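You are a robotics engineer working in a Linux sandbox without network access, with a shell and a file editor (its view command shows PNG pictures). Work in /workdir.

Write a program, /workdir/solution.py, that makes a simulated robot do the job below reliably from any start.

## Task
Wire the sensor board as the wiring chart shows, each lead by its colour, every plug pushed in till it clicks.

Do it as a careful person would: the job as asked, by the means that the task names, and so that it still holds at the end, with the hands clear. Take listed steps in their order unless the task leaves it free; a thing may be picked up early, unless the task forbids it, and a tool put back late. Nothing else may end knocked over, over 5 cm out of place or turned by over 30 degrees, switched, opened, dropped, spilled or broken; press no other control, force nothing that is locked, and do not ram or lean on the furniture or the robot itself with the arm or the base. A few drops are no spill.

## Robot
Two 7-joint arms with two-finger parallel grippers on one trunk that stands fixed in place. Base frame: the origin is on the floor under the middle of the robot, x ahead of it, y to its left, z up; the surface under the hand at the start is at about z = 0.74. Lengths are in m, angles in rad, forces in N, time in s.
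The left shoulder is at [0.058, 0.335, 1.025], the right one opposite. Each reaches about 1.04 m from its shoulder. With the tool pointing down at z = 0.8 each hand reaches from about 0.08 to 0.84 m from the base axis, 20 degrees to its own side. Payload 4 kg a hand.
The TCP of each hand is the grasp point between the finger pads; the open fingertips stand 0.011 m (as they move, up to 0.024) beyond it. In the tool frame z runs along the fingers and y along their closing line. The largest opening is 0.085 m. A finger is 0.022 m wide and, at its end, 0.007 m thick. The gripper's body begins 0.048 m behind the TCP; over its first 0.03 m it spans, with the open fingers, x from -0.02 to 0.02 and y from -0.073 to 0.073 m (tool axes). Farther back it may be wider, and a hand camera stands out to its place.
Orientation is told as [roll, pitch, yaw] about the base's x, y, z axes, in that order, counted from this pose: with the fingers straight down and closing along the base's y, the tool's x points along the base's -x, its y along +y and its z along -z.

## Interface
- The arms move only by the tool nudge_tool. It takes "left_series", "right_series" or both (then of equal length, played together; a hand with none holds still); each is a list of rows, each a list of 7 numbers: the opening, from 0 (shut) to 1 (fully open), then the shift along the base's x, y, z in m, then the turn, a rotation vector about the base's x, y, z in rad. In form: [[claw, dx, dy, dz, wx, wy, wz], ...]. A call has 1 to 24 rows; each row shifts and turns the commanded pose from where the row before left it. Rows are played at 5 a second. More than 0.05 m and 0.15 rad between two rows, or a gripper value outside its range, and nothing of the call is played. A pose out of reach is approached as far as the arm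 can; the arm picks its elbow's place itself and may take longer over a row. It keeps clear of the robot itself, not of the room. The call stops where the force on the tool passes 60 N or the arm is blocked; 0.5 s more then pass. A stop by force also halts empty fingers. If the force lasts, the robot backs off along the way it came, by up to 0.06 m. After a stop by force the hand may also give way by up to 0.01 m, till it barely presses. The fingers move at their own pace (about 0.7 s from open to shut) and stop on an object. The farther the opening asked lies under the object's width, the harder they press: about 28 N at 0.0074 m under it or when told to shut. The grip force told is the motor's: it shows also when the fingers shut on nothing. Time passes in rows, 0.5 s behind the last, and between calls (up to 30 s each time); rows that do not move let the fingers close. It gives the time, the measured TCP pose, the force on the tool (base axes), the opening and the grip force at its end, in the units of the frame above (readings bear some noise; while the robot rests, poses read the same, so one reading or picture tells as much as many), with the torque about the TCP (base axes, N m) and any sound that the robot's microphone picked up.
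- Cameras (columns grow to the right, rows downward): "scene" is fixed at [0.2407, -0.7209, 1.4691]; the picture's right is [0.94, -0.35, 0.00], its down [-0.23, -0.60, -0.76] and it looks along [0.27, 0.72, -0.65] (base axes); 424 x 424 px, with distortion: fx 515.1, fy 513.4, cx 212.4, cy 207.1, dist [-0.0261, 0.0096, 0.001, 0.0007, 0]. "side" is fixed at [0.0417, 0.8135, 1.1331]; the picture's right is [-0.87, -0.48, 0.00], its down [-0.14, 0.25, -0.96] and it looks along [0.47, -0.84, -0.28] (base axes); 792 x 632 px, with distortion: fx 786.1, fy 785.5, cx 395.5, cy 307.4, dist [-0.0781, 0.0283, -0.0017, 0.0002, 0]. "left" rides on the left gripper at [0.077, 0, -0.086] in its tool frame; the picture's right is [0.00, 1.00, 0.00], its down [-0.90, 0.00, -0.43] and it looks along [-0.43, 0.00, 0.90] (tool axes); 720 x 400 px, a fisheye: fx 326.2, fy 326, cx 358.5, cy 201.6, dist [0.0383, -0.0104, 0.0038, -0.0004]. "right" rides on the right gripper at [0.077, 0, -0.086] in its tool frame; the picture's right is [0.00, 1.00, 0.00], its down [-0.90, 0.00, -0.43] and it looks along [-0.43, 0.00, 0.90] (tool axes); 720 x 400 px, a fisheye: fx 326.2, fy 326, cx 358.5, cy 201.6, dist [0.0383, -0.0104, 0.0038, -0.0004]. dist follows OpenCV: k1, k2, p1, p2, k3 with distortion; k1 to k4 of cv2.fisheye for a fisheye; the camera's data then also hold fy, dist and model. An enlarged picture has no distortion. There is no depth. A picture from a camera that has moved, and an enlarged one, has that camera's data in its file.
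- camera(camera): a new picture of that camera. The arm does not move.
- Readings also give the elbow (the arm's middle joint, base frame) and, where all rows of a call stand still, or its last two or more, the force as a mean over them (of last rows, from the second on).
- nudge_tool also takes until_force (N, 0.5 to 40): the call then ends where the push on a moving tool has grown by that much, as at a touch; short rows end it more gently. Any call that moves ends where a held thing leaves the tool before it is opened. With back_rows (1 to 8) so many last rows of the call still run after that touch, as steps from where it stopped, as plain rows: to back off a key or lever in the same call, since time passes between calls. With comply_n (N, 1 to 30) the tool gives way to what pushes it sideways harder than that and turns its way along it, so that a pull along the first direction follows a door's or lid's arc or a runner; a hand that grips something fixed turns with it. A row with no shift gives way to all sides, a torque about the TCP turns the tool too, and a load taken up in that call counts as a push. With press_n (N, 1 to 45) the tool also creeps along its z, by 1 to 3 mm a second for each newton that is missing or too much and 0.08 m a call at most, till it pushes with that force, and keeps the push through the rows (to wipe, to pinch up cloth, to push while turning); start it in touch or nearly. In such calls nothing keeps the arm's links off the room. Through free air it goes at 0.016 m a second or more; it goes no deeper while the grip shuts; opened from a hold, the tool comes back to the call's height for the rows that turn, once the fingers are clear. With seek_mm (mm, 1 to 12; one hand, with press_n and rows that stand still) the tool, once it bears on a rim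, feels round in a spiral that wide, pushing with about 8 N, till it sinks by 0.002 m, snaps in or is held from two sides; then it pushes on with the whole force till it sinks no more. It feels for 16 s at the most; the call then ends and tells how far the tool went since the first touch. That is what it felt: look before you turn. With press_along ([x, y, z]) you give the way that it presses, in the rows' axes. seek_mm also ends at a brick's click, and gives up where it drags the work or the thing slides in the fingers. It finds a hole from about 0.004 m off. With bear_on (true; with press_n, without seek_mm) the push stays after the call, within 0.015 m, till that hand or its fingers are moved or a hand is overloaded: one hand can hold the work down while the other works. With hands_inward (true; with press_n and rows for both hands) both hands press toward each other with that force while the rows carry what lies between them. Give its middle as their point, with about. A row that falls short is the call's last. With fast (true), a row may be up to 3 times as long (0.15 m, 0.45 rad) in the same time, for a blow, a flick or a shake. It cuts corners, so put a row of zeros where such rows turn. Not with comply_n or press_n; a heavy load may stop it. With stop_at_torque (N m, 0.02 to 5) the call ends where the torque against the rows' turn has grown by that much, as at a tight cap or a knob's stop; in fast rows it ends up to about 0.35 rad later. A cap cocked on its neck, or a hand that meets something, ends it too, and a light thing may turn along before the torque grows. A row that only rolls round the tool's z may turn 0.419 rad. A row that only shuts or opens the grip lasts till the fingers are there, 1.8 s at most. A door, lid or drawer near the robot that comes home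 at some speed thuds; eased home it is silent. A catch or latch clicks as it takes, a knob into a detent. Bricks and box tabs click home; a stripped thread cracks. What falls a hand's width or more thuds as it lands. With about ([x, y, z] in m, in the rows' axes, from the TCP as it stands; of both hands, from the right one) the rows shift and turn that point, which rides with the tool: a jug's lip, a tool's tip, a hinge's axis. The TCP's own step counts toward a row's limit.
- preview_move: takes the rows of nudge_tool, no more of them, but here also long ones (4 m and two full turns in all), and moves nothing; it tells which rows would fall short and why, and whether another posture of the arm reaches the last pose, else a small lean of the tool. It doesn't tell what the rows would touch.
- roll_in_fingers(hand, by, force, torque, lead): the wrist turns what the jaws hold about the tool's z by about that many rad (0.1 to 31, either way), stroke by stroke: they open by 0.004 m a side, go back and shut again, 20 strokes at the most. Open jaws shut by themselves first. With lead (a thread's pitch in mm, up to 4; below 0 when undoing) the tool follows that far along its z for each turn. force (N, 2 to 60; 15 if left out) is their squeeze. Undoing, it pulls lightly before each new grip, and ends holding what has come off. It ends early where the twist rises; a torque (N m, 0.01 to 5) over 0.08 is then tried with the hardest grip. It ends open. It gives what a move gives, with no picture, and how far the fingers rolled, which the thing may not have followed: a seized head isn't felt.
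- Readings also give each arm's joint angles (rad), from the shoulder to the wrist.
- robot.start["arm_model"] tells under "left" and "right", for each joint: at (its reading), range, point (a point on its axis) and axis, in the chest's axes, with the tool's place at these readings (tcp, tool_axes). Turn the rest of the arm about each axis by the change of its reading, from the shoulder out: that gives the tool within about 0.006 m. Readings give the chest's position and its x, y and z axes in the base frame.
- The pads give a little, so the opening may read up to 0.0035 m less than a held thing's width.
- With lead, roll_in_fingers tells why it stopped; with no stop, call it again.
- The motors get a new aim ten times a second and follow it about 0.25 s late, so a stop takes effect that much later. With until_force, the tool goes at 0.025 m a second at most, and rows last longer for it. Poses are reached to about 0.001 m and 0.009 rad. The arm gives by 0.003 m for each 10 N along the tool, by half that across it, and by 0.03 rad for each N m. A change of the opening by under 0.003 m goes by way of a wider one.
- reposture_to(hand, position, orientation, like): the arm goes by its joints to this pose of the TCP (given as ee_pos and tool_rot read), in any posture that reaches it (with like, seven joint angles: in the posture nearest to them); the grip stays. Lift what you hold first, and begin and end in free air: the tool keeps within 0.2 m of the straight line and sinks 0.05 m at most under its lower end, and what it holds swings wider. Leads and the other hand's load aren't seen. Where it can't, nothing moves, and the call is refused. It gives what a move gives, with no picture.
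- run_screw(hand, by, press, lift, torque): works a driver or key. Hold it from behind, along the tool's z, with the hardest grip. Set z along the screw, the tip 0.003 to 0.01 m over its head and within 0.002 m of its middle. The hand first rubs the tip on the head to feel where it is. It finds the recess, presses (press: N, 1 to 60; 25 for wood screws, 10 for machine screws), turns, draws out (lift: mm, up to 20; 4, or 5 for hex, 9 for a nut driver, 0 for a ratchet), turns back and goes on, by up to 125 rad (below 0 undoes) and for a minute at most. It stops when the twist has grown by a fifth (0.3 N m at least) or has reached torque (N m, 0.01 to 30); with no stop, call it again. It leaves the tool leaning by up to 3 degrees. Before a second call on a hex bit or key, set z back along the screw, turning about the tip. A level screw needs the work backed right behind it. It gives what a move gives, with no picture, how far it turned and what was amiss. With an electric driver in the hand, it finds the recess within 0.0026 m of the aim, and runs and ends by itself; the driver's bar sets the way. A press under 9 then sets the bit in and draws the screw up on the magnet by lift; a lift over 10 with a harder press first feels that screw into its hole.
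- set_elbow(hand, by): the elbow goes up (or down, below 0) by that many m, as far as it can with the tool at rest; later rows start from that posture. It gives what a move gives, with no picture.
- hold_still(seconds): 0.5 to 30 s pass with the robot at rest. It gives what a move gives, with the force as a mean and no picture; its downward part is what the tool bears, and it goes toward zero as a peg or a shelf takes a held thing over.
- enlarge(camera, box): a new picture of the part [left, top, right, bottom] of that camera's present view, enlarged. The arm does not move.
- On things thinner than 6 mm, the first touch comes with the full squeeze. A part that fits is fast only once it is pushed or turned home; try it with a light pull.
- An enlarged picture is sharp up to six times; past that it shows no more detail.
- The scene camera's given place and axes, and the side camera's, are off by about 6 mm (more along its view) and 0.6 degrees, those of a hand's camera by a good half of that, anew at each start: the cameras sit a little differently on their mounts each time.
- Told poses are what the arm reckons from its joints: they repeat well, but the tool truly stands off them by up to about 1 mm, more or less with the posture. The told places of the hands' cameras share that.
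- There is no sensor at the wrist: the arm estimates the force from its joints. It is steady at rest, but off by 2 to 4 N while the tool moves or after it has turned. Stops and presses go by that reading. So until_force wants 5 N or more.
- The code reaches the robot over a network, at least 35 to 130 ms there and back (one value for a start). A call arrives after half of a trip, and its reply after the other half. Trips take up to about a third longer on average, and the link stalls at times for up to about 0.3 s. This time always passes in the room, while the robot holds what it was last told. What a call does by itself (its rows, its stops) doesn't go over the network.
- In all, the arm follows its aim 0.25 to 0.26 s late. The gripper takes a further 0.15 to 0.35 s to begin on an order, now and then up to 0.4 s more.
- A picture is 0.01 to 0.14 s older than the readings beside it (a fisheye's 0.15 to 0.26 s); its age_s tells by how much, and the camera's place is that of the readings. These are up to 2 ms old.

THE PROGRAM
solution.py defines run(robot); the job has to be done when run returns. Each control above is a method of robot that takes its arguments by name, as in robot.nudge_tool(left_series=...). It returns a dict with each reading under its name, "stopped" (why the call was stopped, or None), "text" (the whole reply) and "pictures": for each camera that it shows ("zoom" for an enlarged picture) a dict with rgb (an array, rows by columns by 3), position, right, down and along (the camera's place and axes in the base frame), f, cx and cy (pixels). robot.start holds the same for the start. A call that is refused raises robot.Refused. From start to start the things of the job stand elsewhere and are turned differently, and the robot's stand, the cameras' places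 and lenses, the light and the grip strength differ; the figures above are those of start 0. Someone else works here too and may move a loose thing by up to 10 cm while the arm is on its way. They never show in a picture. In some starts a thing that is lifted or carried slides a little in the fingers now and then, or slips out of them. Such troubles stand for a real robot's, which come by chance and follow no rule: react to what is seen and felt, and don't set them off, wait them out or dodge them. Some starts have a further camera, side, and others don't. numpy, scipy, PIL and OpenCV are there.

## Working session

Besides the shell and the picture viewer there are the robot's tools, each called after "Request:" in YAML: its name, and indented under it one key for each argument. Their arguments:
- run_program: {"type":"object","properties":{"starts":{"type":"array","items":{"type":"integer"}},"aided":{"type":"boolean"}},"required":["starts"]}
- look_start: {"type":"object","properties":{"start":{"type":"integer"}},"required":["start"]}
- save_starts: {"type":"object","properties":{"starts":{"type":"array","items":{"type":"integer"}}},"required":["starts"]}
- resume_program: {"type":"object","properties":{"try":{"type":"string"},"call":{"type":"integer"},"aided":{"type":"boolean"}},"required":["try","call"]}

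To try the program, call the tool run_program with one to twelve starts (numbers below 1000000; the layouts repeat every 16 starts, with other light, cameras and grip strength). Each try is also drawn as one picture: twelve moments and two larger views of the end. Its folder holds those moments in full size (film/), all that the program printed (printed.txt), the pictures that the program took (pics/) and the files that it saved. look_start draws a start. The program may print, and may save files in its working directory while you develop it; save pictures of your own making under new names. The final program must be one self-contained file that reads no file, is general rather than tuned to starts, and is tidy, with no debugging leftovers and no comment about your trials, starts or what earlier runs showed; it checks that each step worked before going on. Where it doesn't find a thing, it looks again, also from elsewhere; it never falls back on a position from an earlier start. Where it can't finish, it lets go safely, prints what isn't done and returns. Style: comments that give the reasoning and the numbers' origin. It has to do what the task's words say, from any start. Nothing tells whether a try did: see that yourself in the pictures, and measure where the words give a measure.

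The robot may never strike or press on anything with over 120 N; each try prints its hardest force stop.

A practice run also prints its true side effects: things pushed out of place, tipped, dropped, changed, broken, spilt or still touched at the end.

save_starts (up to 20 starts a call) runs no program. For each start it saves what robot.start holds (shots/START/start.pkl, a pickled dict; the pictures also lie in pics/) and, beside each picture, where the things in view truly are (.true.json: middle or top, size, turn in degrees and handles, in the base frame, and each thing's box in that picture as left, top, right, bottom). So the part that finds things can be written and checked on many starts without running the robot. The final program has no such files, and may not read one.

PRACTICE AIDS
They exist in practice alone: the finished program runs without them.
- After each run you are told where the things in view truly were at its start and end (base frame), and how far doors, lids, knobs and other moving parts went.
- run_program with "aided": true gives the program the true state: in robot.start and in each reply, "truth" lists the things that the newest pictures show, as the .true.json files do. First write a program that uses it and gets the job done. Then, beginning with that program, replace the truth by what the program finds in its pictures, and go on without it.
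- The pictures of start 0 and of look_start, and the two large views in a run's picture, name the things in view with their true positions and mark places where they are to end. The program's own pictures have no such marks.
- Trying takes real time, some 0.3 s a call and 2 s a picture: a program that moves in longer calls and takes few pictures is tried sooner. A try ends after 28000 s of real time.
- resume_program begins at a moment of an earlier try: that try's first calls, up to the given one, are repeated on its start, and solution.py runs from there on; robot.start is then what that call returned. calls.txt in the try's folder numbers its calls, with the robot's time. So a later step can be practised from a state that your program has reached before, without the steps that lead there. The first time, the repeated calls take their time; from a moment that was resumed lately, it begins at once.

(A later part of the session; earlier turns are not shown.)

Request:
run_program:
  starts: [163,168,170,171,172,173,174,175,176,177,178,179]

```text
start 163: the program ran to its end; ended at 907 s after 489 calls; force stops 0; side effects: none; picture: runs/034_start163/film.png
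truly, at the start (base frame, m): yellow lead middle [0.376, 0.188, 0.747]; yellow plug middle [0.41, 0.023, 0.747], turned -159.0 degrees; yellow plug middle [0.449, 0.038, 0.747], turned -159.0 degrees; purple lead middle [0.371, -0.318, 0.744]; purple plug middle [0.353, -0.147, 0.747], turned 0.0 degrees; purple plug middle [0.394, -0.151, 0.747], turned -179.0 degrees; blue lead middle [0.432, 0.286, 0.745]; blue plug middle [0.517, 0.14, 0.747], turned -138.0 degrees; blue plug middle [0.556, 0.167, 0.747], turned -146.0 degrees; green lead middle [0.42, 0.327, 0.743]; green plug middle [0.316, 0.192, 0.747], turned 151.0 degrees; green plug middle [0.351, 0.171, 0.747], turned 153.0 degrees; orange lead middle [0.466, -0.225, 0.744]; orange plug middle [0.532, -0.071, 0.747], turned 159.0 degrees; orange plug middle [0.571, -0.087, 0.747], turned 150.0 degrees; wiring chart middle [0.795, -0.019, 0.903], turned -90.0 degrees
truly, at the end (base frame, m): yellow lead middle [0.452, 0.193, 0.763]; yellow plug middle [0.593, 0.017, 0.79], turned -94.0 degrees; yellow plug middle [0.593, 0.375, 0.789], turned 112.0 degrees; purple lead middle [0.439, 0.081, 0.761]; purple plug middle [0.593, 0.22, 0.79], turned 51.0 degrees; purple plug middle [0.593, -0.051, 0.79], turned 88.0 degrees; blue lead middle [0.48, -0.041, 0.759]; blue plug middle [0.593, 0.085, 0.79], turned -92.0 degrees; blue plug middle [0.593, -0.19, 0.789], turned -115.0 degrees; green lead middle [0.458, -0.165, 0.758]; green plug middle [0.593, -0.085, 0.79], turned -177.0 degrees; green plug middle [0.593, -0.286, 0.789], turned 107.0 degrees; orange lead middle [0.456, -0.2, 0.758]; orange plug middle [0.593, -0.017, 0.79], turned 87.0 degrees; orange plug middle [0.593, -0.38, 0.789], turned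 66.0 degrees
4p 4d 1d 1p 3p [142caught] 3~267 3d 5d [204SQ] 5p [239R] 6~74 6d [297W] [309R] [319R] [333relay] 6d 6p All leads are plugged in.
real s 1374

start 168: the program ran to its end; ended at 847 s after 433 calls; force stops 0; side effects: none; picture: runs/034_start168/film.png
truly, at the start (base frame, m): yellow lead middle [0.588, 0.217, 0.745]; yellow plug middle [0.518, 0.063, 0.747], turned -21.0 degrees; yellow plug middle [0.564, 0.048, 0.747], turned -12.0 degrees; purple lead middle [0.387, -0.323, 0.742]; purple plug middle [0.43, -0.157, 0.747], turned -22.0 degrees; purple plug middle [0.469, -0.173, 0.747], turned -22.0 degrees; blue lead middle [0.57, 0.224, 0.745]; blue plug middle [0.641, 0.073, 0.747], turned -161.0 degrees; blue plug middle [0.673, 0.089, 0.747], turned -146.0 degrees; green lead middle [0.526, 0.266, 0.747]; green plug middle [0.401, 0.154, 0.748], turned 128.0 degrees; green plug middle [0.439, 0.125, 0.747], turned 154.0 degrees; orange lead middle [0.667, -0.313, 0.743]; orange plug middle [0.622, -0.163, 0.747], turned -148.0 degrees; orange plug middle [0.657, -0.14, 0.747], turned -149.0 degrees
truly, at the end (base frame, m): yellow lead middle [0.56, 0.149, 0.766]; yellow plug middle [0.693, 0.325, 0.789], turned -89.0 degrees; yellow plug middle [0.693, -0.033, 0.789], turned -98.0 degrees; purple lead middle [0.552, 0.001, 0.764]; purple plug middle [0.693, 0.17, 0.79], turned -85.0 degrees; purple plug middle [0.693, -0.101, 0.79], turned -89.0 degrees; blue lead middle [0.541, -0.103, 0.758]; blue plug middle [0.693, -0.24, 0.789], turned 102.0 degrees; blue plug middle [0.693, 0.035, 0.789], turned 95.0 degrees; green lead middle [0.532, -0.23, 0.763]; green plug middle [0.693, -0.135, 0.789],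 turned -81.0 degrees; green plug middle [0.694, -0.335, 0.79], turned -88.0 degrees; orange lead middle [0.557, -0.232, 0.758]; orange plug middle [0.693, -0.067, 0.789], turned 70.0 degrees; orange plug middle [0.693, -0.43, 0.789], turned 59.0 degrees
4p 4d 6p [93R] [103R] [120caught] 6~376 6~270 6d 1d 1p 3p 3d 5~115 5p 5d All leads are plugged in.
real s 1318

start 170: the program ran to its end; ended at 887 s after 457 calls; force stops 0; side effects: none; picture: runs/034_start170/film.png
truly, at the start (base frame, m): yellow lead middle [0.495, 0.28, 0.744]; yellow plug middle [0.442, 0.116, 0.747], turned 172.0 degrees; yellow plug middle [0.478, 0.113, 0.747], turned 171.0 degrees; purple lead middle [0.469, -0.197, 0.745]; purple plug middle [0.366, -0.06, 0.747], turned -149.0 degrees; purple plug middle [0.403, -0.04, 0.747], turned -151.0 degrees; blue lead middle [0.545, 0.259, 0.744]; blue plug middle [0.529, 0.091, 0.747], turned -6.0 degrees; blue plug middle [0.567, 0.088, 0.747], turned 2.0 degrees; green lead middle [0.356, 0.366, 0.743]; green plug middle [0.386, 0.198, 0.747], turned -163.0 degrees; green plug middle [0.426, 0.211, 0.747], turned -163.0 degrees; orange lead middle [0.488, -0.178, 0.744]; orange plug middle [0.535, -0.015, 0.747], turned -15.0 degrees; orange plug middle [0.573, -0.03, 0.747], turned -21.0 degrees
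truly, at the end (base frame, m): yellow lead middle [0.519, 0.252, 0.788]; yellow plug middle [0.643, 0.068, 0.79], turned -76.0 degrees; yellow plug middle [0.643, 0.425, 0.79], turned 94.0 degrees; purple lead middle [0.493, 0.143, 0.76]; purple plug middle [0.643, 0.27, 0.79], turned 91.0 degrees; purple plug middle [0.643, -0.001, 0.79], turned -85.0 degrees; blue lead middle [0.492, 0.002, 0.765]; blue plug middle [0.643, 0.135, 0.79], turned 85.0 degrees; blue plug middle [0.643, -0.14, 0.79], turned -104.0 degrees; green lead middle [0.49, -0.126, 0.767]; green plug middle [0.643, -0.035, 0.79], turned -89.0 degrees; green plug middle [0.643, -0.235, 0.79], turned 94.0 degrees; orange lead middle [0.509, -0.159, 0.762]; orange plug middle [0.643, 0.034, 0.789], turned -86.0 degrees; orange plug middle [0.644, -0.33, 0.79], turned -90.0 degrees
6d 6p 1d 1p 3p 3d 4p 4~178 4~148 [210R] [221R] [233P] [245R] 4~17 4d 5p 5d All leads are plugged in.
real s 1388

start 171: the program ran to its end; ended at 808 s after 417 calls; force stops 0; side effects: none; picture: runs/034_start171/film.png
truly, at the start (base frame, m): yellow lead middle [0.398, 0.266, 0.745]; yellow plug middle [0.434, 0.102, 0.748], turned -135.0 degrees; yellow plug middle [0.469, 0.109, 0.747], turned 10.0 degrees; purple lead middle [0.387, -0.337, 0.744]; purple plug middle [0.339, -0.172, 0.747], turned -171.0 degrees; purple plug middle [0.38, -0.167, 0.747], turned -175.0 degrees; blue lead middle [0.577, 0.216, 0.743]; blue plug middle [0.519, 0.068, 0.747], turned -34.0 degrees; blue plug middle [0.554, 0.045, 0.747], turned -33.0 degrees; green lead middle [0.432, 0.217, 0.743]; green plug middle [0.312, 0.095, 0.747], turned -30.0 degrees; green plug middle [0.348, 0.074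, 0.747], turned 159.0 degrees; orange lead middle [0.457, -0.254, 0.744]; orange plug middle [0.496, -0.089, 0.747], turned -16.0 degrees; orange plug middle [0.535, -0.101, 0.747], turned -22.0 degrees; wiring chart middle [0.808, -0.105, 0.903], turned -94.0 degrees
truly, at the end (base frame, m): yellow lead middle [0.453, 0.141, 0.769]; yellow plug middle [0.593, -0.033, 0.789], turned -113.0 degrees; yellow plug middle [0.593, 0.325, 0.789], turned 88.0 degrees; purple lead middle [0.439, 0.038, 0.763]; purple plug middle [0.593, 0.17, 0.79], turned 85.0 degrees; purple plug middle [0.593, -0.101, 0.79], turned 88.0 degrees; blue lead middle [0.442, -0.114, 0.758]; blue plug middle [0.593, -0.24, 0.789], turned 103.0 degrees; blue plug middle [0.593, 0.035, 0.789], turned -98.0 degrees; green lead middle [0.434, -0.226, 0.769]; green plug middle [0.593, -0.135, 0.789], turned 26.0 degrees; green plug middle [0.594, -0.335, 0.79], turned -103.0 degrees; orange lead middle [0.46, -0.25, 0.761]; orange plug middle [0.594, -0.43, 0.79], turned -93.0 degrees; orange plug middle [0.593, -0.067, 0.79], turned -87.0 degrees
4p 4~125 4d 1d 1p 3p 3d 6d 6p [213R] 5d [247P] [261relay] 5d 5p All leads are plugged in.
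real s 1177

start 172: the program ran to its end; ended at 830 s after 441 calls; force stops 0; side effects: none; picture: runs/034_start172/film.png
truly, at the start (base frame, m): yellow lead middle [0.374, 0.301, 0.744]; yellow plug middle [0.378, 0.133, 0.747], turned 180.0 degrees; yellow plug middle [0.42, 0.14, 0.75], turned -55.0 degrees; purple lead middle [0.289, -0.265, 0.743]; purple plug middle [0.317, -0.097, 0.747], turned 163.0 degrees; purple plug middle [0.357, -0.109, 0.747], turned 163.0 degrees; blue lead middle [0.438, 0.155, 0.743]; blue plug middle [0.408, -0.011, 0.747], turned 29.0 degrees; blue plug middle [0.445, 0.009, 0.747], turned -161.0 degrees; green lead middle [0.26, 0.309, 0.743]; green plug middle [0.273, 0.136, 0.747], turned 3.0 degrees; green plug middle [0.312, 0.152, 0.747], turned 9.0 degrees; orange lead middle [0.53, -0.308, 0.743]; orange plug middle [0.476, -0.163, 0.747], turned -141.0 degrees; orange plug middle [0.509, -0.137, 0.747], turned -143.0 degrees; wiring chart middle [0.783, -0.092, 0.903], turned -87.0 degrees
truly, at the end (base frame, m): yellow lead middle [0.432, 0.145, 0.766]; yellow plug middle [0.543, -0.033, 0.79], turned -71.0 degrees; yellow plug middle [0.543, 0.325, 0.79], turned 79.0 degrees; purple lead middle [0.39, 0.034, 0.761]; purple plug middle [0.543, 0.17, 0.79], turned 81.0 degrees; purple plug middle [0.543, -0.101, 0.791], turned -98.0 degrees; blue lead middle [0.399, -0.075, 0.761]; blue plug middle [0.543, -0.24, 0.79], turned -102.0 degrees; blue plug middle [0.543, 0.035, 0.79], turned 139.0 degrees; green lead middle [0.395, -0.234, 0.762]; green plug middle [0.543, -0.135, 0.79], turned -95.0 degrees; green plug middle [0.543, -0.335, 0.789], turned -133.0 degrees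; orange lead middle [0.408, -0.234, 0.759]; orange plug middle [0.543, -0.067, 0.79], turned 75.0 degrees; orange plug middle [0.543, -0.43, 0.789], turned 37.0 degrees
4p 4d 1p 1d 6d 6p 3~-3 3p 3d [217R] 5d [251R] [261R] [271R] [285relay] 5d 5p All leads are plugged in.
real s 1166

start 173: the program ran to its end; ended at 659 s after 358 calls; force stops 0; side effects: none; picture: runs/034_start173/film.png
truly, at the start (base frame, m): yellow lead middle [0.542, 0.124, 0.743]; yellow plug middle [0.452, -0.021, 0.747], turned 155.0 degrees; yellow plug middle [0.491, -0.039, 0.747], turned 155.0 degrees; purple lead middle [0.433, -0.412, 0.743]; purple plug middle [0.407, -0.243, 0.747], turned -178.0 degrees; purple plug middle [0.449, -0.242, 0.747], turned -179.0 degrees; blue lead middle [0.611, 0.136, 0.744]; blue plug middle [0.563, -0.025, 0.747], turned -14.0 degrees; blue plug middle [0.604, -0.035, 0.747], turned -14.0 degrees; green lead middle [0.444, 0.203, 0.743]; green plug middle [0.356, 0.056, 0.747], turned 156.0 degrees; green plug middle [0.395, 0.039, 0.747], turned 156.0 degrees; orange lead middle [0.515, -0.323, 0.743]; orange plug middle [0.486, -0.154, 0.747], turned -177.0 degrees; orange plug middle [0.528, -0.152, 0.747], turned -178.0 degrees
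truly, at the end (base frame, m): yellow lead middle [0.533, 0.146, 0.762]; yellow plug middle [0.643, 0.325, 0.79], turned 120.0 degrees; yellow plug middle [0.643, -0.033, 0.79], turned -117.0 degrees; purple lead middle [0.49, 0.038, 0.761]; purple plug middle [0.643, 0.17, 0.79], turned 87.0 degrees; purple plug middle [0.643, -0.101, 0.79], turned -86.0 degrees; blue lead middle [0.499, -0.108, 0.766]; blue plug middle [0.643, 0.035, 0.79], turned -124.0 degrees; blue plug middle [0.643, -0.24, 0.79], turned 89.0 degrees; green lead middle [0.488, -0.226, 0.766]; green plug middle [0.643, -0.135, 0.789], turned -89.0 degrees; green plug middle [0.643, -0.335, 0.789], turned -125.0 degrees; orange lead middle [0.532, -0.249, 0.762]; orange plug middle [0.643, -0.43, 0.79], turned -22.0 degrees; orange plug middle [0.643, -0.067, 0.79], turned 23.0 degrees
4p 4d 1p 1d 3d 3p 6d 6p 5d 5p All leads are plugged in.
real s 970

start 174: the program ran to its end; ended at 776 s after 402 calls; force stops 0; side effects: none; picture: runs/034_start174/film.png
truly, at the start (base frame, m): yellow lead middle [0.39, 0.115, 0.744]; yellow plug middle [0.39, -0.055, 0.747], turned 8.0 degrees; yellow plug middle [0.432, -0.051, 0.748], turned 8.0 degrees; purple lead middle [0.299, -0.303, 0.742]; purple plug middle [0.374, -0.15, 0.747], turned -34.0 degrees; purple plug middle [0.409, -0.173, 0.747], turned -34.0 degrees; blue lead middle [0.557, 0.211, 0.743]; blue plug middle [0.538, 0.05, 0.747], turned -15.0 degrees; blue plug middle [0.579, 0.039, 0.747], turned -14.0 degrees; green lead middle [0.352, 0.239, 0.743]; green plug middle [0.319, 0.072, 0.747], turned 176.0 degrees; green plug middle [0.361, 0.069, 0.748], turned -166.0 degrees; orange lead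 middle [0.576, -0.381, 0.743]; orange plug middle [0.541, -0.214, 0.747], turned -175.0 degrees; orange plug middle [0.583, -0.211, 0.747], turned -176.0 degrees
truly, at the end (base frame, m): yellow lead middle [0.456, 0.133, 0.763]; yellow plug middle [0.593, -0.033, 0.789], turned -125.0 degrees; yellow plug middle [0.593, 0.325, 0.789], turned 97.0 degrees; purple lead middle [0.447, 0.069, 0.76]; purple plug middle [0.593, 0.17, 0.79], turned -85.0 degrees; purple plug middle [0.593, -0.1, 0.789], turned -79.0 degrees; blue lead middle [0.449, -0.117, 0.758]; blue plug middle [0.593, -0.24, 0.789], turned 135.0 degrees; blue plug middle [0.593, 0.035, 0.789], turned 100.0 degrees; green lead middle [0.44, -0.243, 0.77]; green plug middle [0.593, -0.135, 0.789], turned -96.0 degrees; green plug middle [0.593, -0.335, 0.789], turned 89.0 degrees; orange lead middle [0.456, -0.248, 0.757]; orange plug middle [0.593, -0.067, 0.789], turned 43.0 degrees; orange plug middle [0.593, -0.43, 0.789], turned -31.0 degrees
4p 4d 1d 1p 5d 5p 6~68 6p [204relay] 6p 6d 3p 3d All leads are plugged in.
real s 1155

start 175: the program ran to its end; ended at 1120 s after 579 calls; force stops 0; side effects: none; picture: runs/034_start175/film.png
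truly, at the start (base frame, m): yellow lead middle [0.513, 0.122, 0.743]; yellow plug middle [0.46, -0.04, 0.747], turned 169.0 degrees; yellow plug middle [0.502, -0.048, 0.747], turned 169.0 degrees; purple lead middle [0.404, -0.343, 0.743]; purple plug middle [0.373, -0.175, 0.747], turned -177.0 degrees; purple plug middle [0.415, -0.173, 0.747], turned -177.0 degrees; blue lead middle [0.671, 0.146, 0.789]; blue plug middle [0.578, 0.04, 0.747], turned -30.0 degrees; blue plug middle [0.613, 0.02, 0.747], turned -30.0 degrees; green lead middle [0.363, 0.184, 0.743]; green plug middle [0.345, 0.014, 0.747], turned -179.0 degrees; green plug middle [0.387, 0.015, 0.747], turned -179.0 degrees; orange lead middle [0.611, -0.289, 0.743]; orange plug middle [0.585, -0.12, 0.747], turned -179.0 degrees; orange plug middle [0.627, -0.119, 0.747], turned -179.0 degrees
truly, at the end (base frame, m): yellow lead middle [0.504, 0.095, 0.763]; yellow plug middle [0.643, -0.082, 0.79], turned 100.0 degrees; yellow plug middle [0.643, 0.275, 0.789], turned 102.0 degrees; purple lead middle [0.492, 0.006, 0.762]; purple plug middle [0.643, 0.12, 0.789], turned 66.0 degrees; purple plug middle [0.643, -0.151, 0.79], turned -83.0 degrees; blue lead middle [0.518, -0.127, 0.767]; blue plug middle [0.643, -0.015, 0.789], turned 103.0 degrees; blue plug middle [0.643, -0.29, 0.79], turned 91.0 degrees; green lead middle [0.481, -0.284, 0.767]; green plug middle [0.643, -0.385, 0.79], turned -90.0 degrees; green plug middle [0.643, -0.185, 0.79], turned -148.0 degrees; orange lead middle [0.505, -0.295, 0.768]; orange plug middle [0.643, -0.117, 0.79], turned -37.0 degrees; orange plug middle [0.643, -0.48, 0.79], turned 91.0 degrees
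4p 4d 6p [95relay] 6p 6d 1p 1d [178R] [188R] [198R] 5~-3 5d 5p [269R] [279R] [293W] [311caught] 3~91 [324R] [339slip] [347P] [357P] [370D] [381P] [391R] 3~-3 3p 3d All leads are plugged in.
real s 1656

start 176: the program ran to its end; ended at 893 s after 470 calls; force stops 0; side effects: none; picture: runs/034_start176/film.png
truly, at the start (base frame, m): yellow lead middle [0.434, 0.34, 0.743]; yellow plug middle [0.363, 0.18, 0.748], turned -178.0 degrees; yellow plug middle [0.412, 0.175, 0.748], turned -160.0 degrees; purple lead middle [0.323, -0.176, 0.743]; purple plug middle [0.269, -0.014, 0.747], turned -169.0 degrees; purple plug middle [0.31, -0.005, 0.747], turned -169.0 degrees; blue lead middle [0.386, 0.241, 0.745]; blue plug middle [0.414, 0.064, 0.747], turned 12.0 degrees; blue plug middle [0.447, 0.095, 0.747], turned 4.0 degrees; green lead middle [0.305, 0.252, 0.743]; green plug middle [0.275, 0.084, 0.747], turned 177.0 degrees; green plug middle [0.317, 0.082, 0.747], turned 177.0 degrees; orange lead middle [0.464, -0.233, 0.743]; orange plug middle [0.382, -0.083, 0.747], turned -159.0 degrees; orange plug middle [0.421, -0.067, 0.747], turned -159.0 degrees
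truly, at the end (base frame, m): yellow lead middle [0.404, 0.194, 0.757]; yellow plug middle [0.543, 0.018, 0.789], turned 96.0 degrees; yellow plug middle [0.543, 0.375, 0.79], turned 94.0 degrees; purple lead middle [0.393, 0.089, 0.757]; purple plug middle [0.543, 0.22, 0.79], turned 86.0 degrees; purple plug middle [0.543, -0.051, 0.789], turned 79.0 degrees; blue lead middle [0.421, -0.018, 0.768]; blue plug middle [0.543, 0.085, 0.79], turned -94.0 degrees; blue plug middle [0.543, -0.19, 0.789], turned -100.0 degrees; green lead middle [0.396, -0.182, 0.761]; green plug middle [0.543, -0.085, 0.789], turned -108.0 degrees; green plug middle [0.543, -0.285, 0.789], turned -114.0 degrees; orange lead middle [0.406, -0.194, 0.762]; orange plug middle [0.543, -0.017, 0.789], turned 82.0 degrees; orange plug middle [0.543, -0.38, 0.789], turned 90.0 degrees
4p 4d 5d 5p 6p 6d 1p [174R] [191caught] 1~228 [204R] [218W] [230R] [247caught] 1~272 [260R] 1~91 1d 3p 3d All leads are plugged in.
real s 1353

start 177: the program ran to its end; ended at 931 s after 460 calls; force stops 0; side effects: none; picture: runs/034_start177/film.png
truly, at the start (base frame, m): yellow lead middle [0.577, 0.103, 0.743]; yellow plug middle [0.507, -0.053, 0.747], turned 163.0 degrees; yellow plug middle [0.547, -0.065, 0.747], turned 162.0 degrees; purple lead middle [0.559, -0.441, 0.745]; purple plug middle [0.456, -0.3, 0.748], turned -144.0 degrees; purple plug middle [0.497, -0.286, 0.748], turned 2.0 degrees; blue lead middle [0.701, 0.127, 0.781]; blue plug middle [0.607, 0.008, 0.747], turned -30.0 degrees; blue plug middle [0.643, -0.012, 0.747], turned -31.0 degrees; green lead middle [0.38, 0.162, 0.741]; green plug middle [0.416, -0.006, 0.747], turned -160.0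 degrees; green plug middle [0.455, 0.009, 0.747], turned -160.0 degrees; orange lead middle [0.559, -0.355, 0.744]; orange plug middle [0.615, -0.192, 0.747], turned -29.0 degrees; orange plug middle [0.653, -0.216, 0.747], turned -17.0 degrees
truly, at the end (base frame, m): yellow lead middle [0.554, 0.09, 0.765]; yellow plug middle [0.693, -0.083, 0.789], turned -111.0 degrees; yellow plug middle [0.693, 0.275, 0.789], turned 89.0 degrees; purple lead middle [0.54, -0.007, 0.764]; purple plug middle [0.693, -0.151, 0.79], turned 91.0 degrees; purple plug middle [0.693, 0.121, 0.789], turned 83.0 degrees; blue lead middle [0.583, -0.144, 0.769]; blue plug middle [0.693, -0.015, 0.789], turned 112.0 degrees; blue plug middle [0.693, -0.29, 0.789], turned 90.0 degrees; green lead middle [0.544, -0.267, 0.758]; green plug middle [0.693, -0.185, 0.789], turned -97.0 degrees; green plug middle [0.693, -0.385, 0.789], turned 109.0 degrees; orange lead middle [0.575, -0.302, 0.782]; orange plug middle [0.693, -0.117, 0.79], turned -93.0 degrees; orange plug middle [0.693, -0.48, 0.789], turned 66.0 degrees
3p 3d 6p 6d 1p 1d [160R] 5~70 4~120 5d [232R] [242R] [252R] 5~327 5p 4p 4d All leads are plugged in.
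real s 1511

start 178: the program ran to its end; ended at 899 s after 449 calls; force stops 0; side effects: none; picture: runs/034_start178/film.png
truly, at the start (base frame, m): yellow lead middle [0.524, 0.252, 0.743]; yellow plug middle [0.494, 0.082, 0.747], turned -6.0 degrees; yellow plug middle [0.534, 0.085, 0.747], turned -180.0 degrees; purple lead middle [0.498, -0.312, 0.744]; purple plug middle [0.457, -0.153, 0.747], turned -7.0 degrees; purple plug middle [0.526, -0.133, 0.748], turned -172.0 degrees; blue lead middle [0.616, 0.27, 0.743]; blue plug middle [0.582, 0.108, 0.747], turned -12.0 degrees; blue plug middle [0.623, 0.096, 0.747], turned 2.0 degrees; green lead middle [0.4, 0.348, 0.743]; green plug middle [0.445, 0.183, 0.747], turned -157.0 degrees; green plug middle [0.484, 0.199, 0.747], turned -157.0 degrees; orange lead middle [0.546, -0.202, 0.743]; orange plug middle [0.583, -0.035, 0.747], turned 161.0 degrees; orange plug middle [0.622, -0.048, 0.747], turned 144.0 degrees
truly, at the end (base frame, m): yellow lead middle [0.582, 0.195, 0.761]; yellow plug middle [0.693, 0.375, 0.789], turned -124.0 degrees; yellow plug middle [0.693, 0.017, 0.789], turned 120.0 degrees; purple lead middle [0.543, 0.083, 0.761]; purple plug middle [0.693, -0.052, 0.79], turned 84.0 degrees; purple plug middle [0.693, 0.22, 0.789], turned 110.0 degrees; blue lead middle [0.591, -0.127, 0.766]; blue plug middle [0.693, 0.085, 0.79], turned 89.0 degrees; blue plug middle [0.693, -0.19, 0.79], turned 93.0 degrees; green lead middle [0.548, -0.177, 0.757]; green plug middle [0.693, -0.085, 0.79], turned -94.0 degrees; green plug middle [0.693, -0.285, 0.789], turned 99.0 degrees; orange lead middle [0.58, -0.222, 0.774]; orange plug middle [0.693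, -0.017, 0.79], turned 78.0 degrees; orange plug middle [0.693, -0.38, 0.791], turned -74.0 degrees
3p 3d 1d 1p 6p [133P] [143R] [157relay] 6p 6d 5p 5d [240R] [250R] [260R] 4~136 4d 4p All leads are plugged in.
real s 1420

start 179: the program ran to its end; ended at 989 s after 496 calls; force stops 0; side effects: none; picture: runs/034_start179/film.png
truly, at the start (base frame, m): yellow lead middle [0.376, 0.188, 0.747]; yellow plug middle [0.41, 0.023, 0.747], turned -159.0 degrees; yellow plug middle [0.449, 0.038, 0.747], turned -159.0 degrees; purple lead middle [0.371, -0.318, 0.744]; purple plug middle [0.353, -0.147, 0.747], turned 0.0 degrees; purple plug middle [0.394, -0.151, 0.747], turned -179.0 degrees; blue lead middle [0.432, 0.286, 0.745]; blue plug middle [0.517, 0.14, 0.747], turned -138.0 degrees; blue plug middle [0.556, 0.167, 0.747], turned -146.0 degrees; green lead middle [0.42, 0.327, 0.743]; green plug middle [0.316, 0.192, 0.747], turned 151.0 degrees; green plug middle [0.351, 0.171, 0.747], turned 153.0 degrees; orange lead middle [0.466, -0.225, 0.744]; orange plug middle [0.532, -0.071, 0.747], turned 159.0 degrees; orange plug middle [0.571, -0.087, 0.747], turned 150.0 degrees; wiring chart middle [0.795, -0.019, 0.903], turned -90.0 degrees
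truly, at the end (base frame, m): yellow lead middle [0.5, 0.222, 0.762]; yellow plug middle [0.593, 0.375, 0.79], turned 87.0 degrees; yellow plug middle [0.593, 0.017, 0.789], turned -103.0 degrees; purple lead middle [0.441, 0.077, 0.761]; purple plug middle [0.593, 0.22, 0.789], turned 56.0 degrees; purple plug middle [0.593, -0.051, 0.79], turned 86.0 degrees; blue lead middle [0.441, -0.048, 0.76]; blue plug middle [0.593, -0.19, 0.789], turned -110.0 degrees; blue plug middle [0.593, 0.085, 0.79], turned 95.0 degrees; green lead middle [0.433, -0.18, 0.763]; green plug middle [0.593, -0.085, 0.789], turned 92.0 degrees; green plug middle [0.593, -0.286, 0.789], turned 101.0 degrees; orange lead middle [0.455, -0.195, 0.761]; orange plug middle [0.593, -0.017, 0.789], turned 84.0 degrees; orange plug middle [0.593, -0.38, 0.789], turned 90.0 degrees
4p 4d 1d 1p 5d 5p [150R] [160R] 6~84 6d [211R] [233FS] [236FS] 6p [279SQ] [283caught] [296R] [306R] 3~83 3p 3d All leads are plugged in.
real s 1609
```

```bash
cd /workdir && cat tmp/z3.py | head -60; python3 tmp/z3.py 034 2>&1 | tail -15; python3 tmp/z3.py 029 030 2>&1 | tail -8
```

```text
"""planned and real landing of the twin plug"""
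import os,re,pickle,numpy as np,sys,collections
sys.path[:0]=['/workdir/tmp']
rows=[]
for n in sorted(os.listdir('runs')):
    if n[:3] not in sys.argv[1:] or not os.path.exists(f'runs/{n}/job.pkl'): continue
    j=pickle.load(open(f'runs/{n}/job.pkl','rb')); mid=j['middle']
    L=open(f'runs/{n}/trace.txt').read().split('\n')
    for k,l in enumerate(L):
        m=re.match(r'## plug_in \[(\w+), lead (\d), Plug\(tip (\[.*?\]) yaw (\S+).*?\), (.*?), \[(\[.*?\]), (\[.*?\])',l)
        if not m: continue
        e=next((q for q in range(k+1,len(L)) if L[q].startswith(('   > table','## plug_in'))),None)
        if e is None or not L[e].startswith('   > table'): continue
        seg=' '.join(L[k:e])
        if 'clicked' not in seg or 'caught' in seg: continue
        land=np.array(eval(m.group(7))); foot=np.array(eval(m.group(6))); tip=np.array(eval(m.group(3)))
        t=re.search(m.group(2)+r': (-?\d+)/(-?\d+)/(-?\d+)',L[e])
        act=tuple(map(int,t.groups())) if t else None
        nxt=' '.join(L[e:next((q for q in range(e+1,len(L)) if L[q].startswith('   > table')),len(L))])
        if act and ('plainly' in nxt or act[0]<22): act=None
        rows.append((m.group(2),'p' if m.group(5).startswith('port') else 'd',m.group(1)[0],int(1000*(mid[0]-land[0])),int(1000*(land[1]-mid[1])),act,int(1000*(foot[1]-mid[1])),n[:3]+'/'+n[9:],round(mid[0],2),int(m.group(4))))
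pickle.dump(rows,open('tmp/z3.pkl','wb'))
g=collections.defaultdict(list)
for r in rows: g[r[:3]].append(r)
for k in sorted(g):
    a=g[k]; ok=[r for r in a if r[5]]
    f=np.array([r[5][0] for r in ok]); dl=np.array([r[5][1]-r[4] for r in ok])
    print(k,len(a),'lost',len(a)-len(ok),'plan',np.median([r[3] for r in a]),np.percentile([r[4] for r in a],[10,50,90]).round(),'front',np.percentile(f,[5,25,50,75,95]).round() if len(f) else '','dleft',np.percentile(dl,[5,50,95]).round() if len(f) else '')
print([r for r in rows if not r[5]])
('1', 'd', 'l') 7 lost 0 plan 159.0 [279. 280. 299.] front [ 73. 144. 170. 185. 204.] dleft [-61. -36.  32.]
('1', 'p', 'l') 1 lost 0 plan 159.0 [-40. -40. -40.] front [207. 207. 207. 207. 207.] dleft [39. 39. 39.]
('1', 'p', 'r') 3 lost 0 plan 159.0 [-400. -400. -383.] front [178. 187. 198. 198. 198.] dleft [59. 76. 86.]
('3', 'd', 'l') 1 lost 0 plan 160.0 [-99. -99. -99.] front [169. 169. 169. 169. 169.] dleft [95. 95. 95.]
('3', 'p', 'l') 11 lost 0 plan 130.0 [459. 459. 460.] front [ 40. 144. 154. 178. 224.] dleft [-273.  -73.  -32.]
('4', 'd', 'r') 1 lost 0 plan 160.0 [99. 99. 99.] front [171. 171. 171. 171. 171.] dleft [-123. -123. -123.]
('4', 'p', 'r') 10 lost 1 plan 129.0 [-460. -460. -459.] front [117. 149. 162. 177. 180.] dleft [  7.  37. 134.]
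('5', 'd', 'r') 9 lost 1 plan 129.0 [-260. -259. -216.] front [ 76. 131. 142. 162. 232.] dleft [-28.   7.  41.]
('5', 'p', 'l') 3 lost 0 plan 161.0 [419. 419. 420.] front [ 82. 109. 143. 152. 160.] dleft [-71. -69. -14.]
('6', 'd', 'l') 2 lost 0 plan 130.0 [183. 200. 216.] front [134. 138. 142. 146. 150.] dleft [-102.  -98.  -95.]
('6', 'd', 'r') 3 lost 0 plan 129.0 [151. 200. 200.] front [124. 138. 156. 160. 163.] dleft [-107.  -45.  -18.]
('6', 'p', 'l') 1 lost 0 plan 159.0 [-240. -240. -240.] front [173. 173. 173. 173. 173.] dleft [53. 53. 53.]
('6', 'p', 'r') 5 lost 3 plan 158.0 [-460. -460. -459.] front [ 37.  84. 142. 200. 247.] dleft [37. 60. 82.]
[('4', 'p', 'r', 130, -459, None, -333, '034/171', np.float64(0.61), 66), ('5', 'd', 'r', 130, -259, None, -130, '034/171', np.float64(0.61), 108), ('6', 'p', 'r', 160, -459, None, 283, '034/174', np.float64(0.61), -96), ('6', 'p', 'r', 158, -460, None, 327, '034/175', np.float64(0.66), -90), ('6', 'p', 'r', 157, -460, None, 223, '034/178', np.float64(0.71), -66)]
('5', 'd', 'l') 2 lost 0 plan 144.5 [-240. -240. -239.] front [168. 181. 198. 214. 227.] dleft [43. 59. 75.]
('5', 'd', 'r') 11 lost 0 plan 130.0 [-260. -259. -240.] front [117. 128. 139. 150. 191.] dleft [-22.  52. 110.]
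('5', 'p', 'l') 9 lost 0 plan 160.0 [419. 419. 420.] front [162. 167. 176. 191. 212.] dleft [-142. -113.  -52.]
('6', 'd', 'l') 7 lost 1 plan 131.0 [115. 199. 228.] front [136. 145. 160. 175. 187.] dleft [-139.  -72.  -21.]
('6', 'd', 'r') 2 lost 0 plan 145.0 [199. 199. 199.] front [113. 138. 168. 198. 223.] dleft [-155. -121.  -87.]
('6', 'p', 'l') 2 lost 0 plan 160.0 [-219.  -60.   99.] front [176. 178. 179. 180. 182.] dleft [-22.  16.  53.]
('6', 'p', 'r') 12 lost 3 plan 160.0 [-500. -499. -499.] front [127. 141. 161. 190. 229.] dleft [ 86. 129. 182.]
[('3', 'p', 'l', 130, 499, None, 290, '029/149', np.float64(0.71), -66), ('4', 'p', 'r', 127, -500, None, -430, '029/151', np.float64(0.61), 60), ('6', 'p', 'r', 160, -499, None, 261, '029/153', np.float64(0.61), -84), ('3', 'p', 'l', 131, 499, None, -8, '029/157', np.float64(0.66), -108), ('6', 'd', 'l', 159, 19, None, 386, '030/160', np.float64(0.56), -90), ('4', 'p', 'r', 126, -500, None, -343, '030/163', np.float64(0.61), 66), ('3', 'p', 'l', 133, 499, None, 309, '030/163', np.float64(0.61), -72), ('4', 'p', 'r', 130, -499, None, -357, '030/166', np.float64(0.61), 102), ('6', 'p', 'r', 160, -499, None, 260, '030/166', np.float64(0.61), -60), ('6', 'p', 'r', 158, -500, None, 224, '030/168', np.float64(0.71), -150)]
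```

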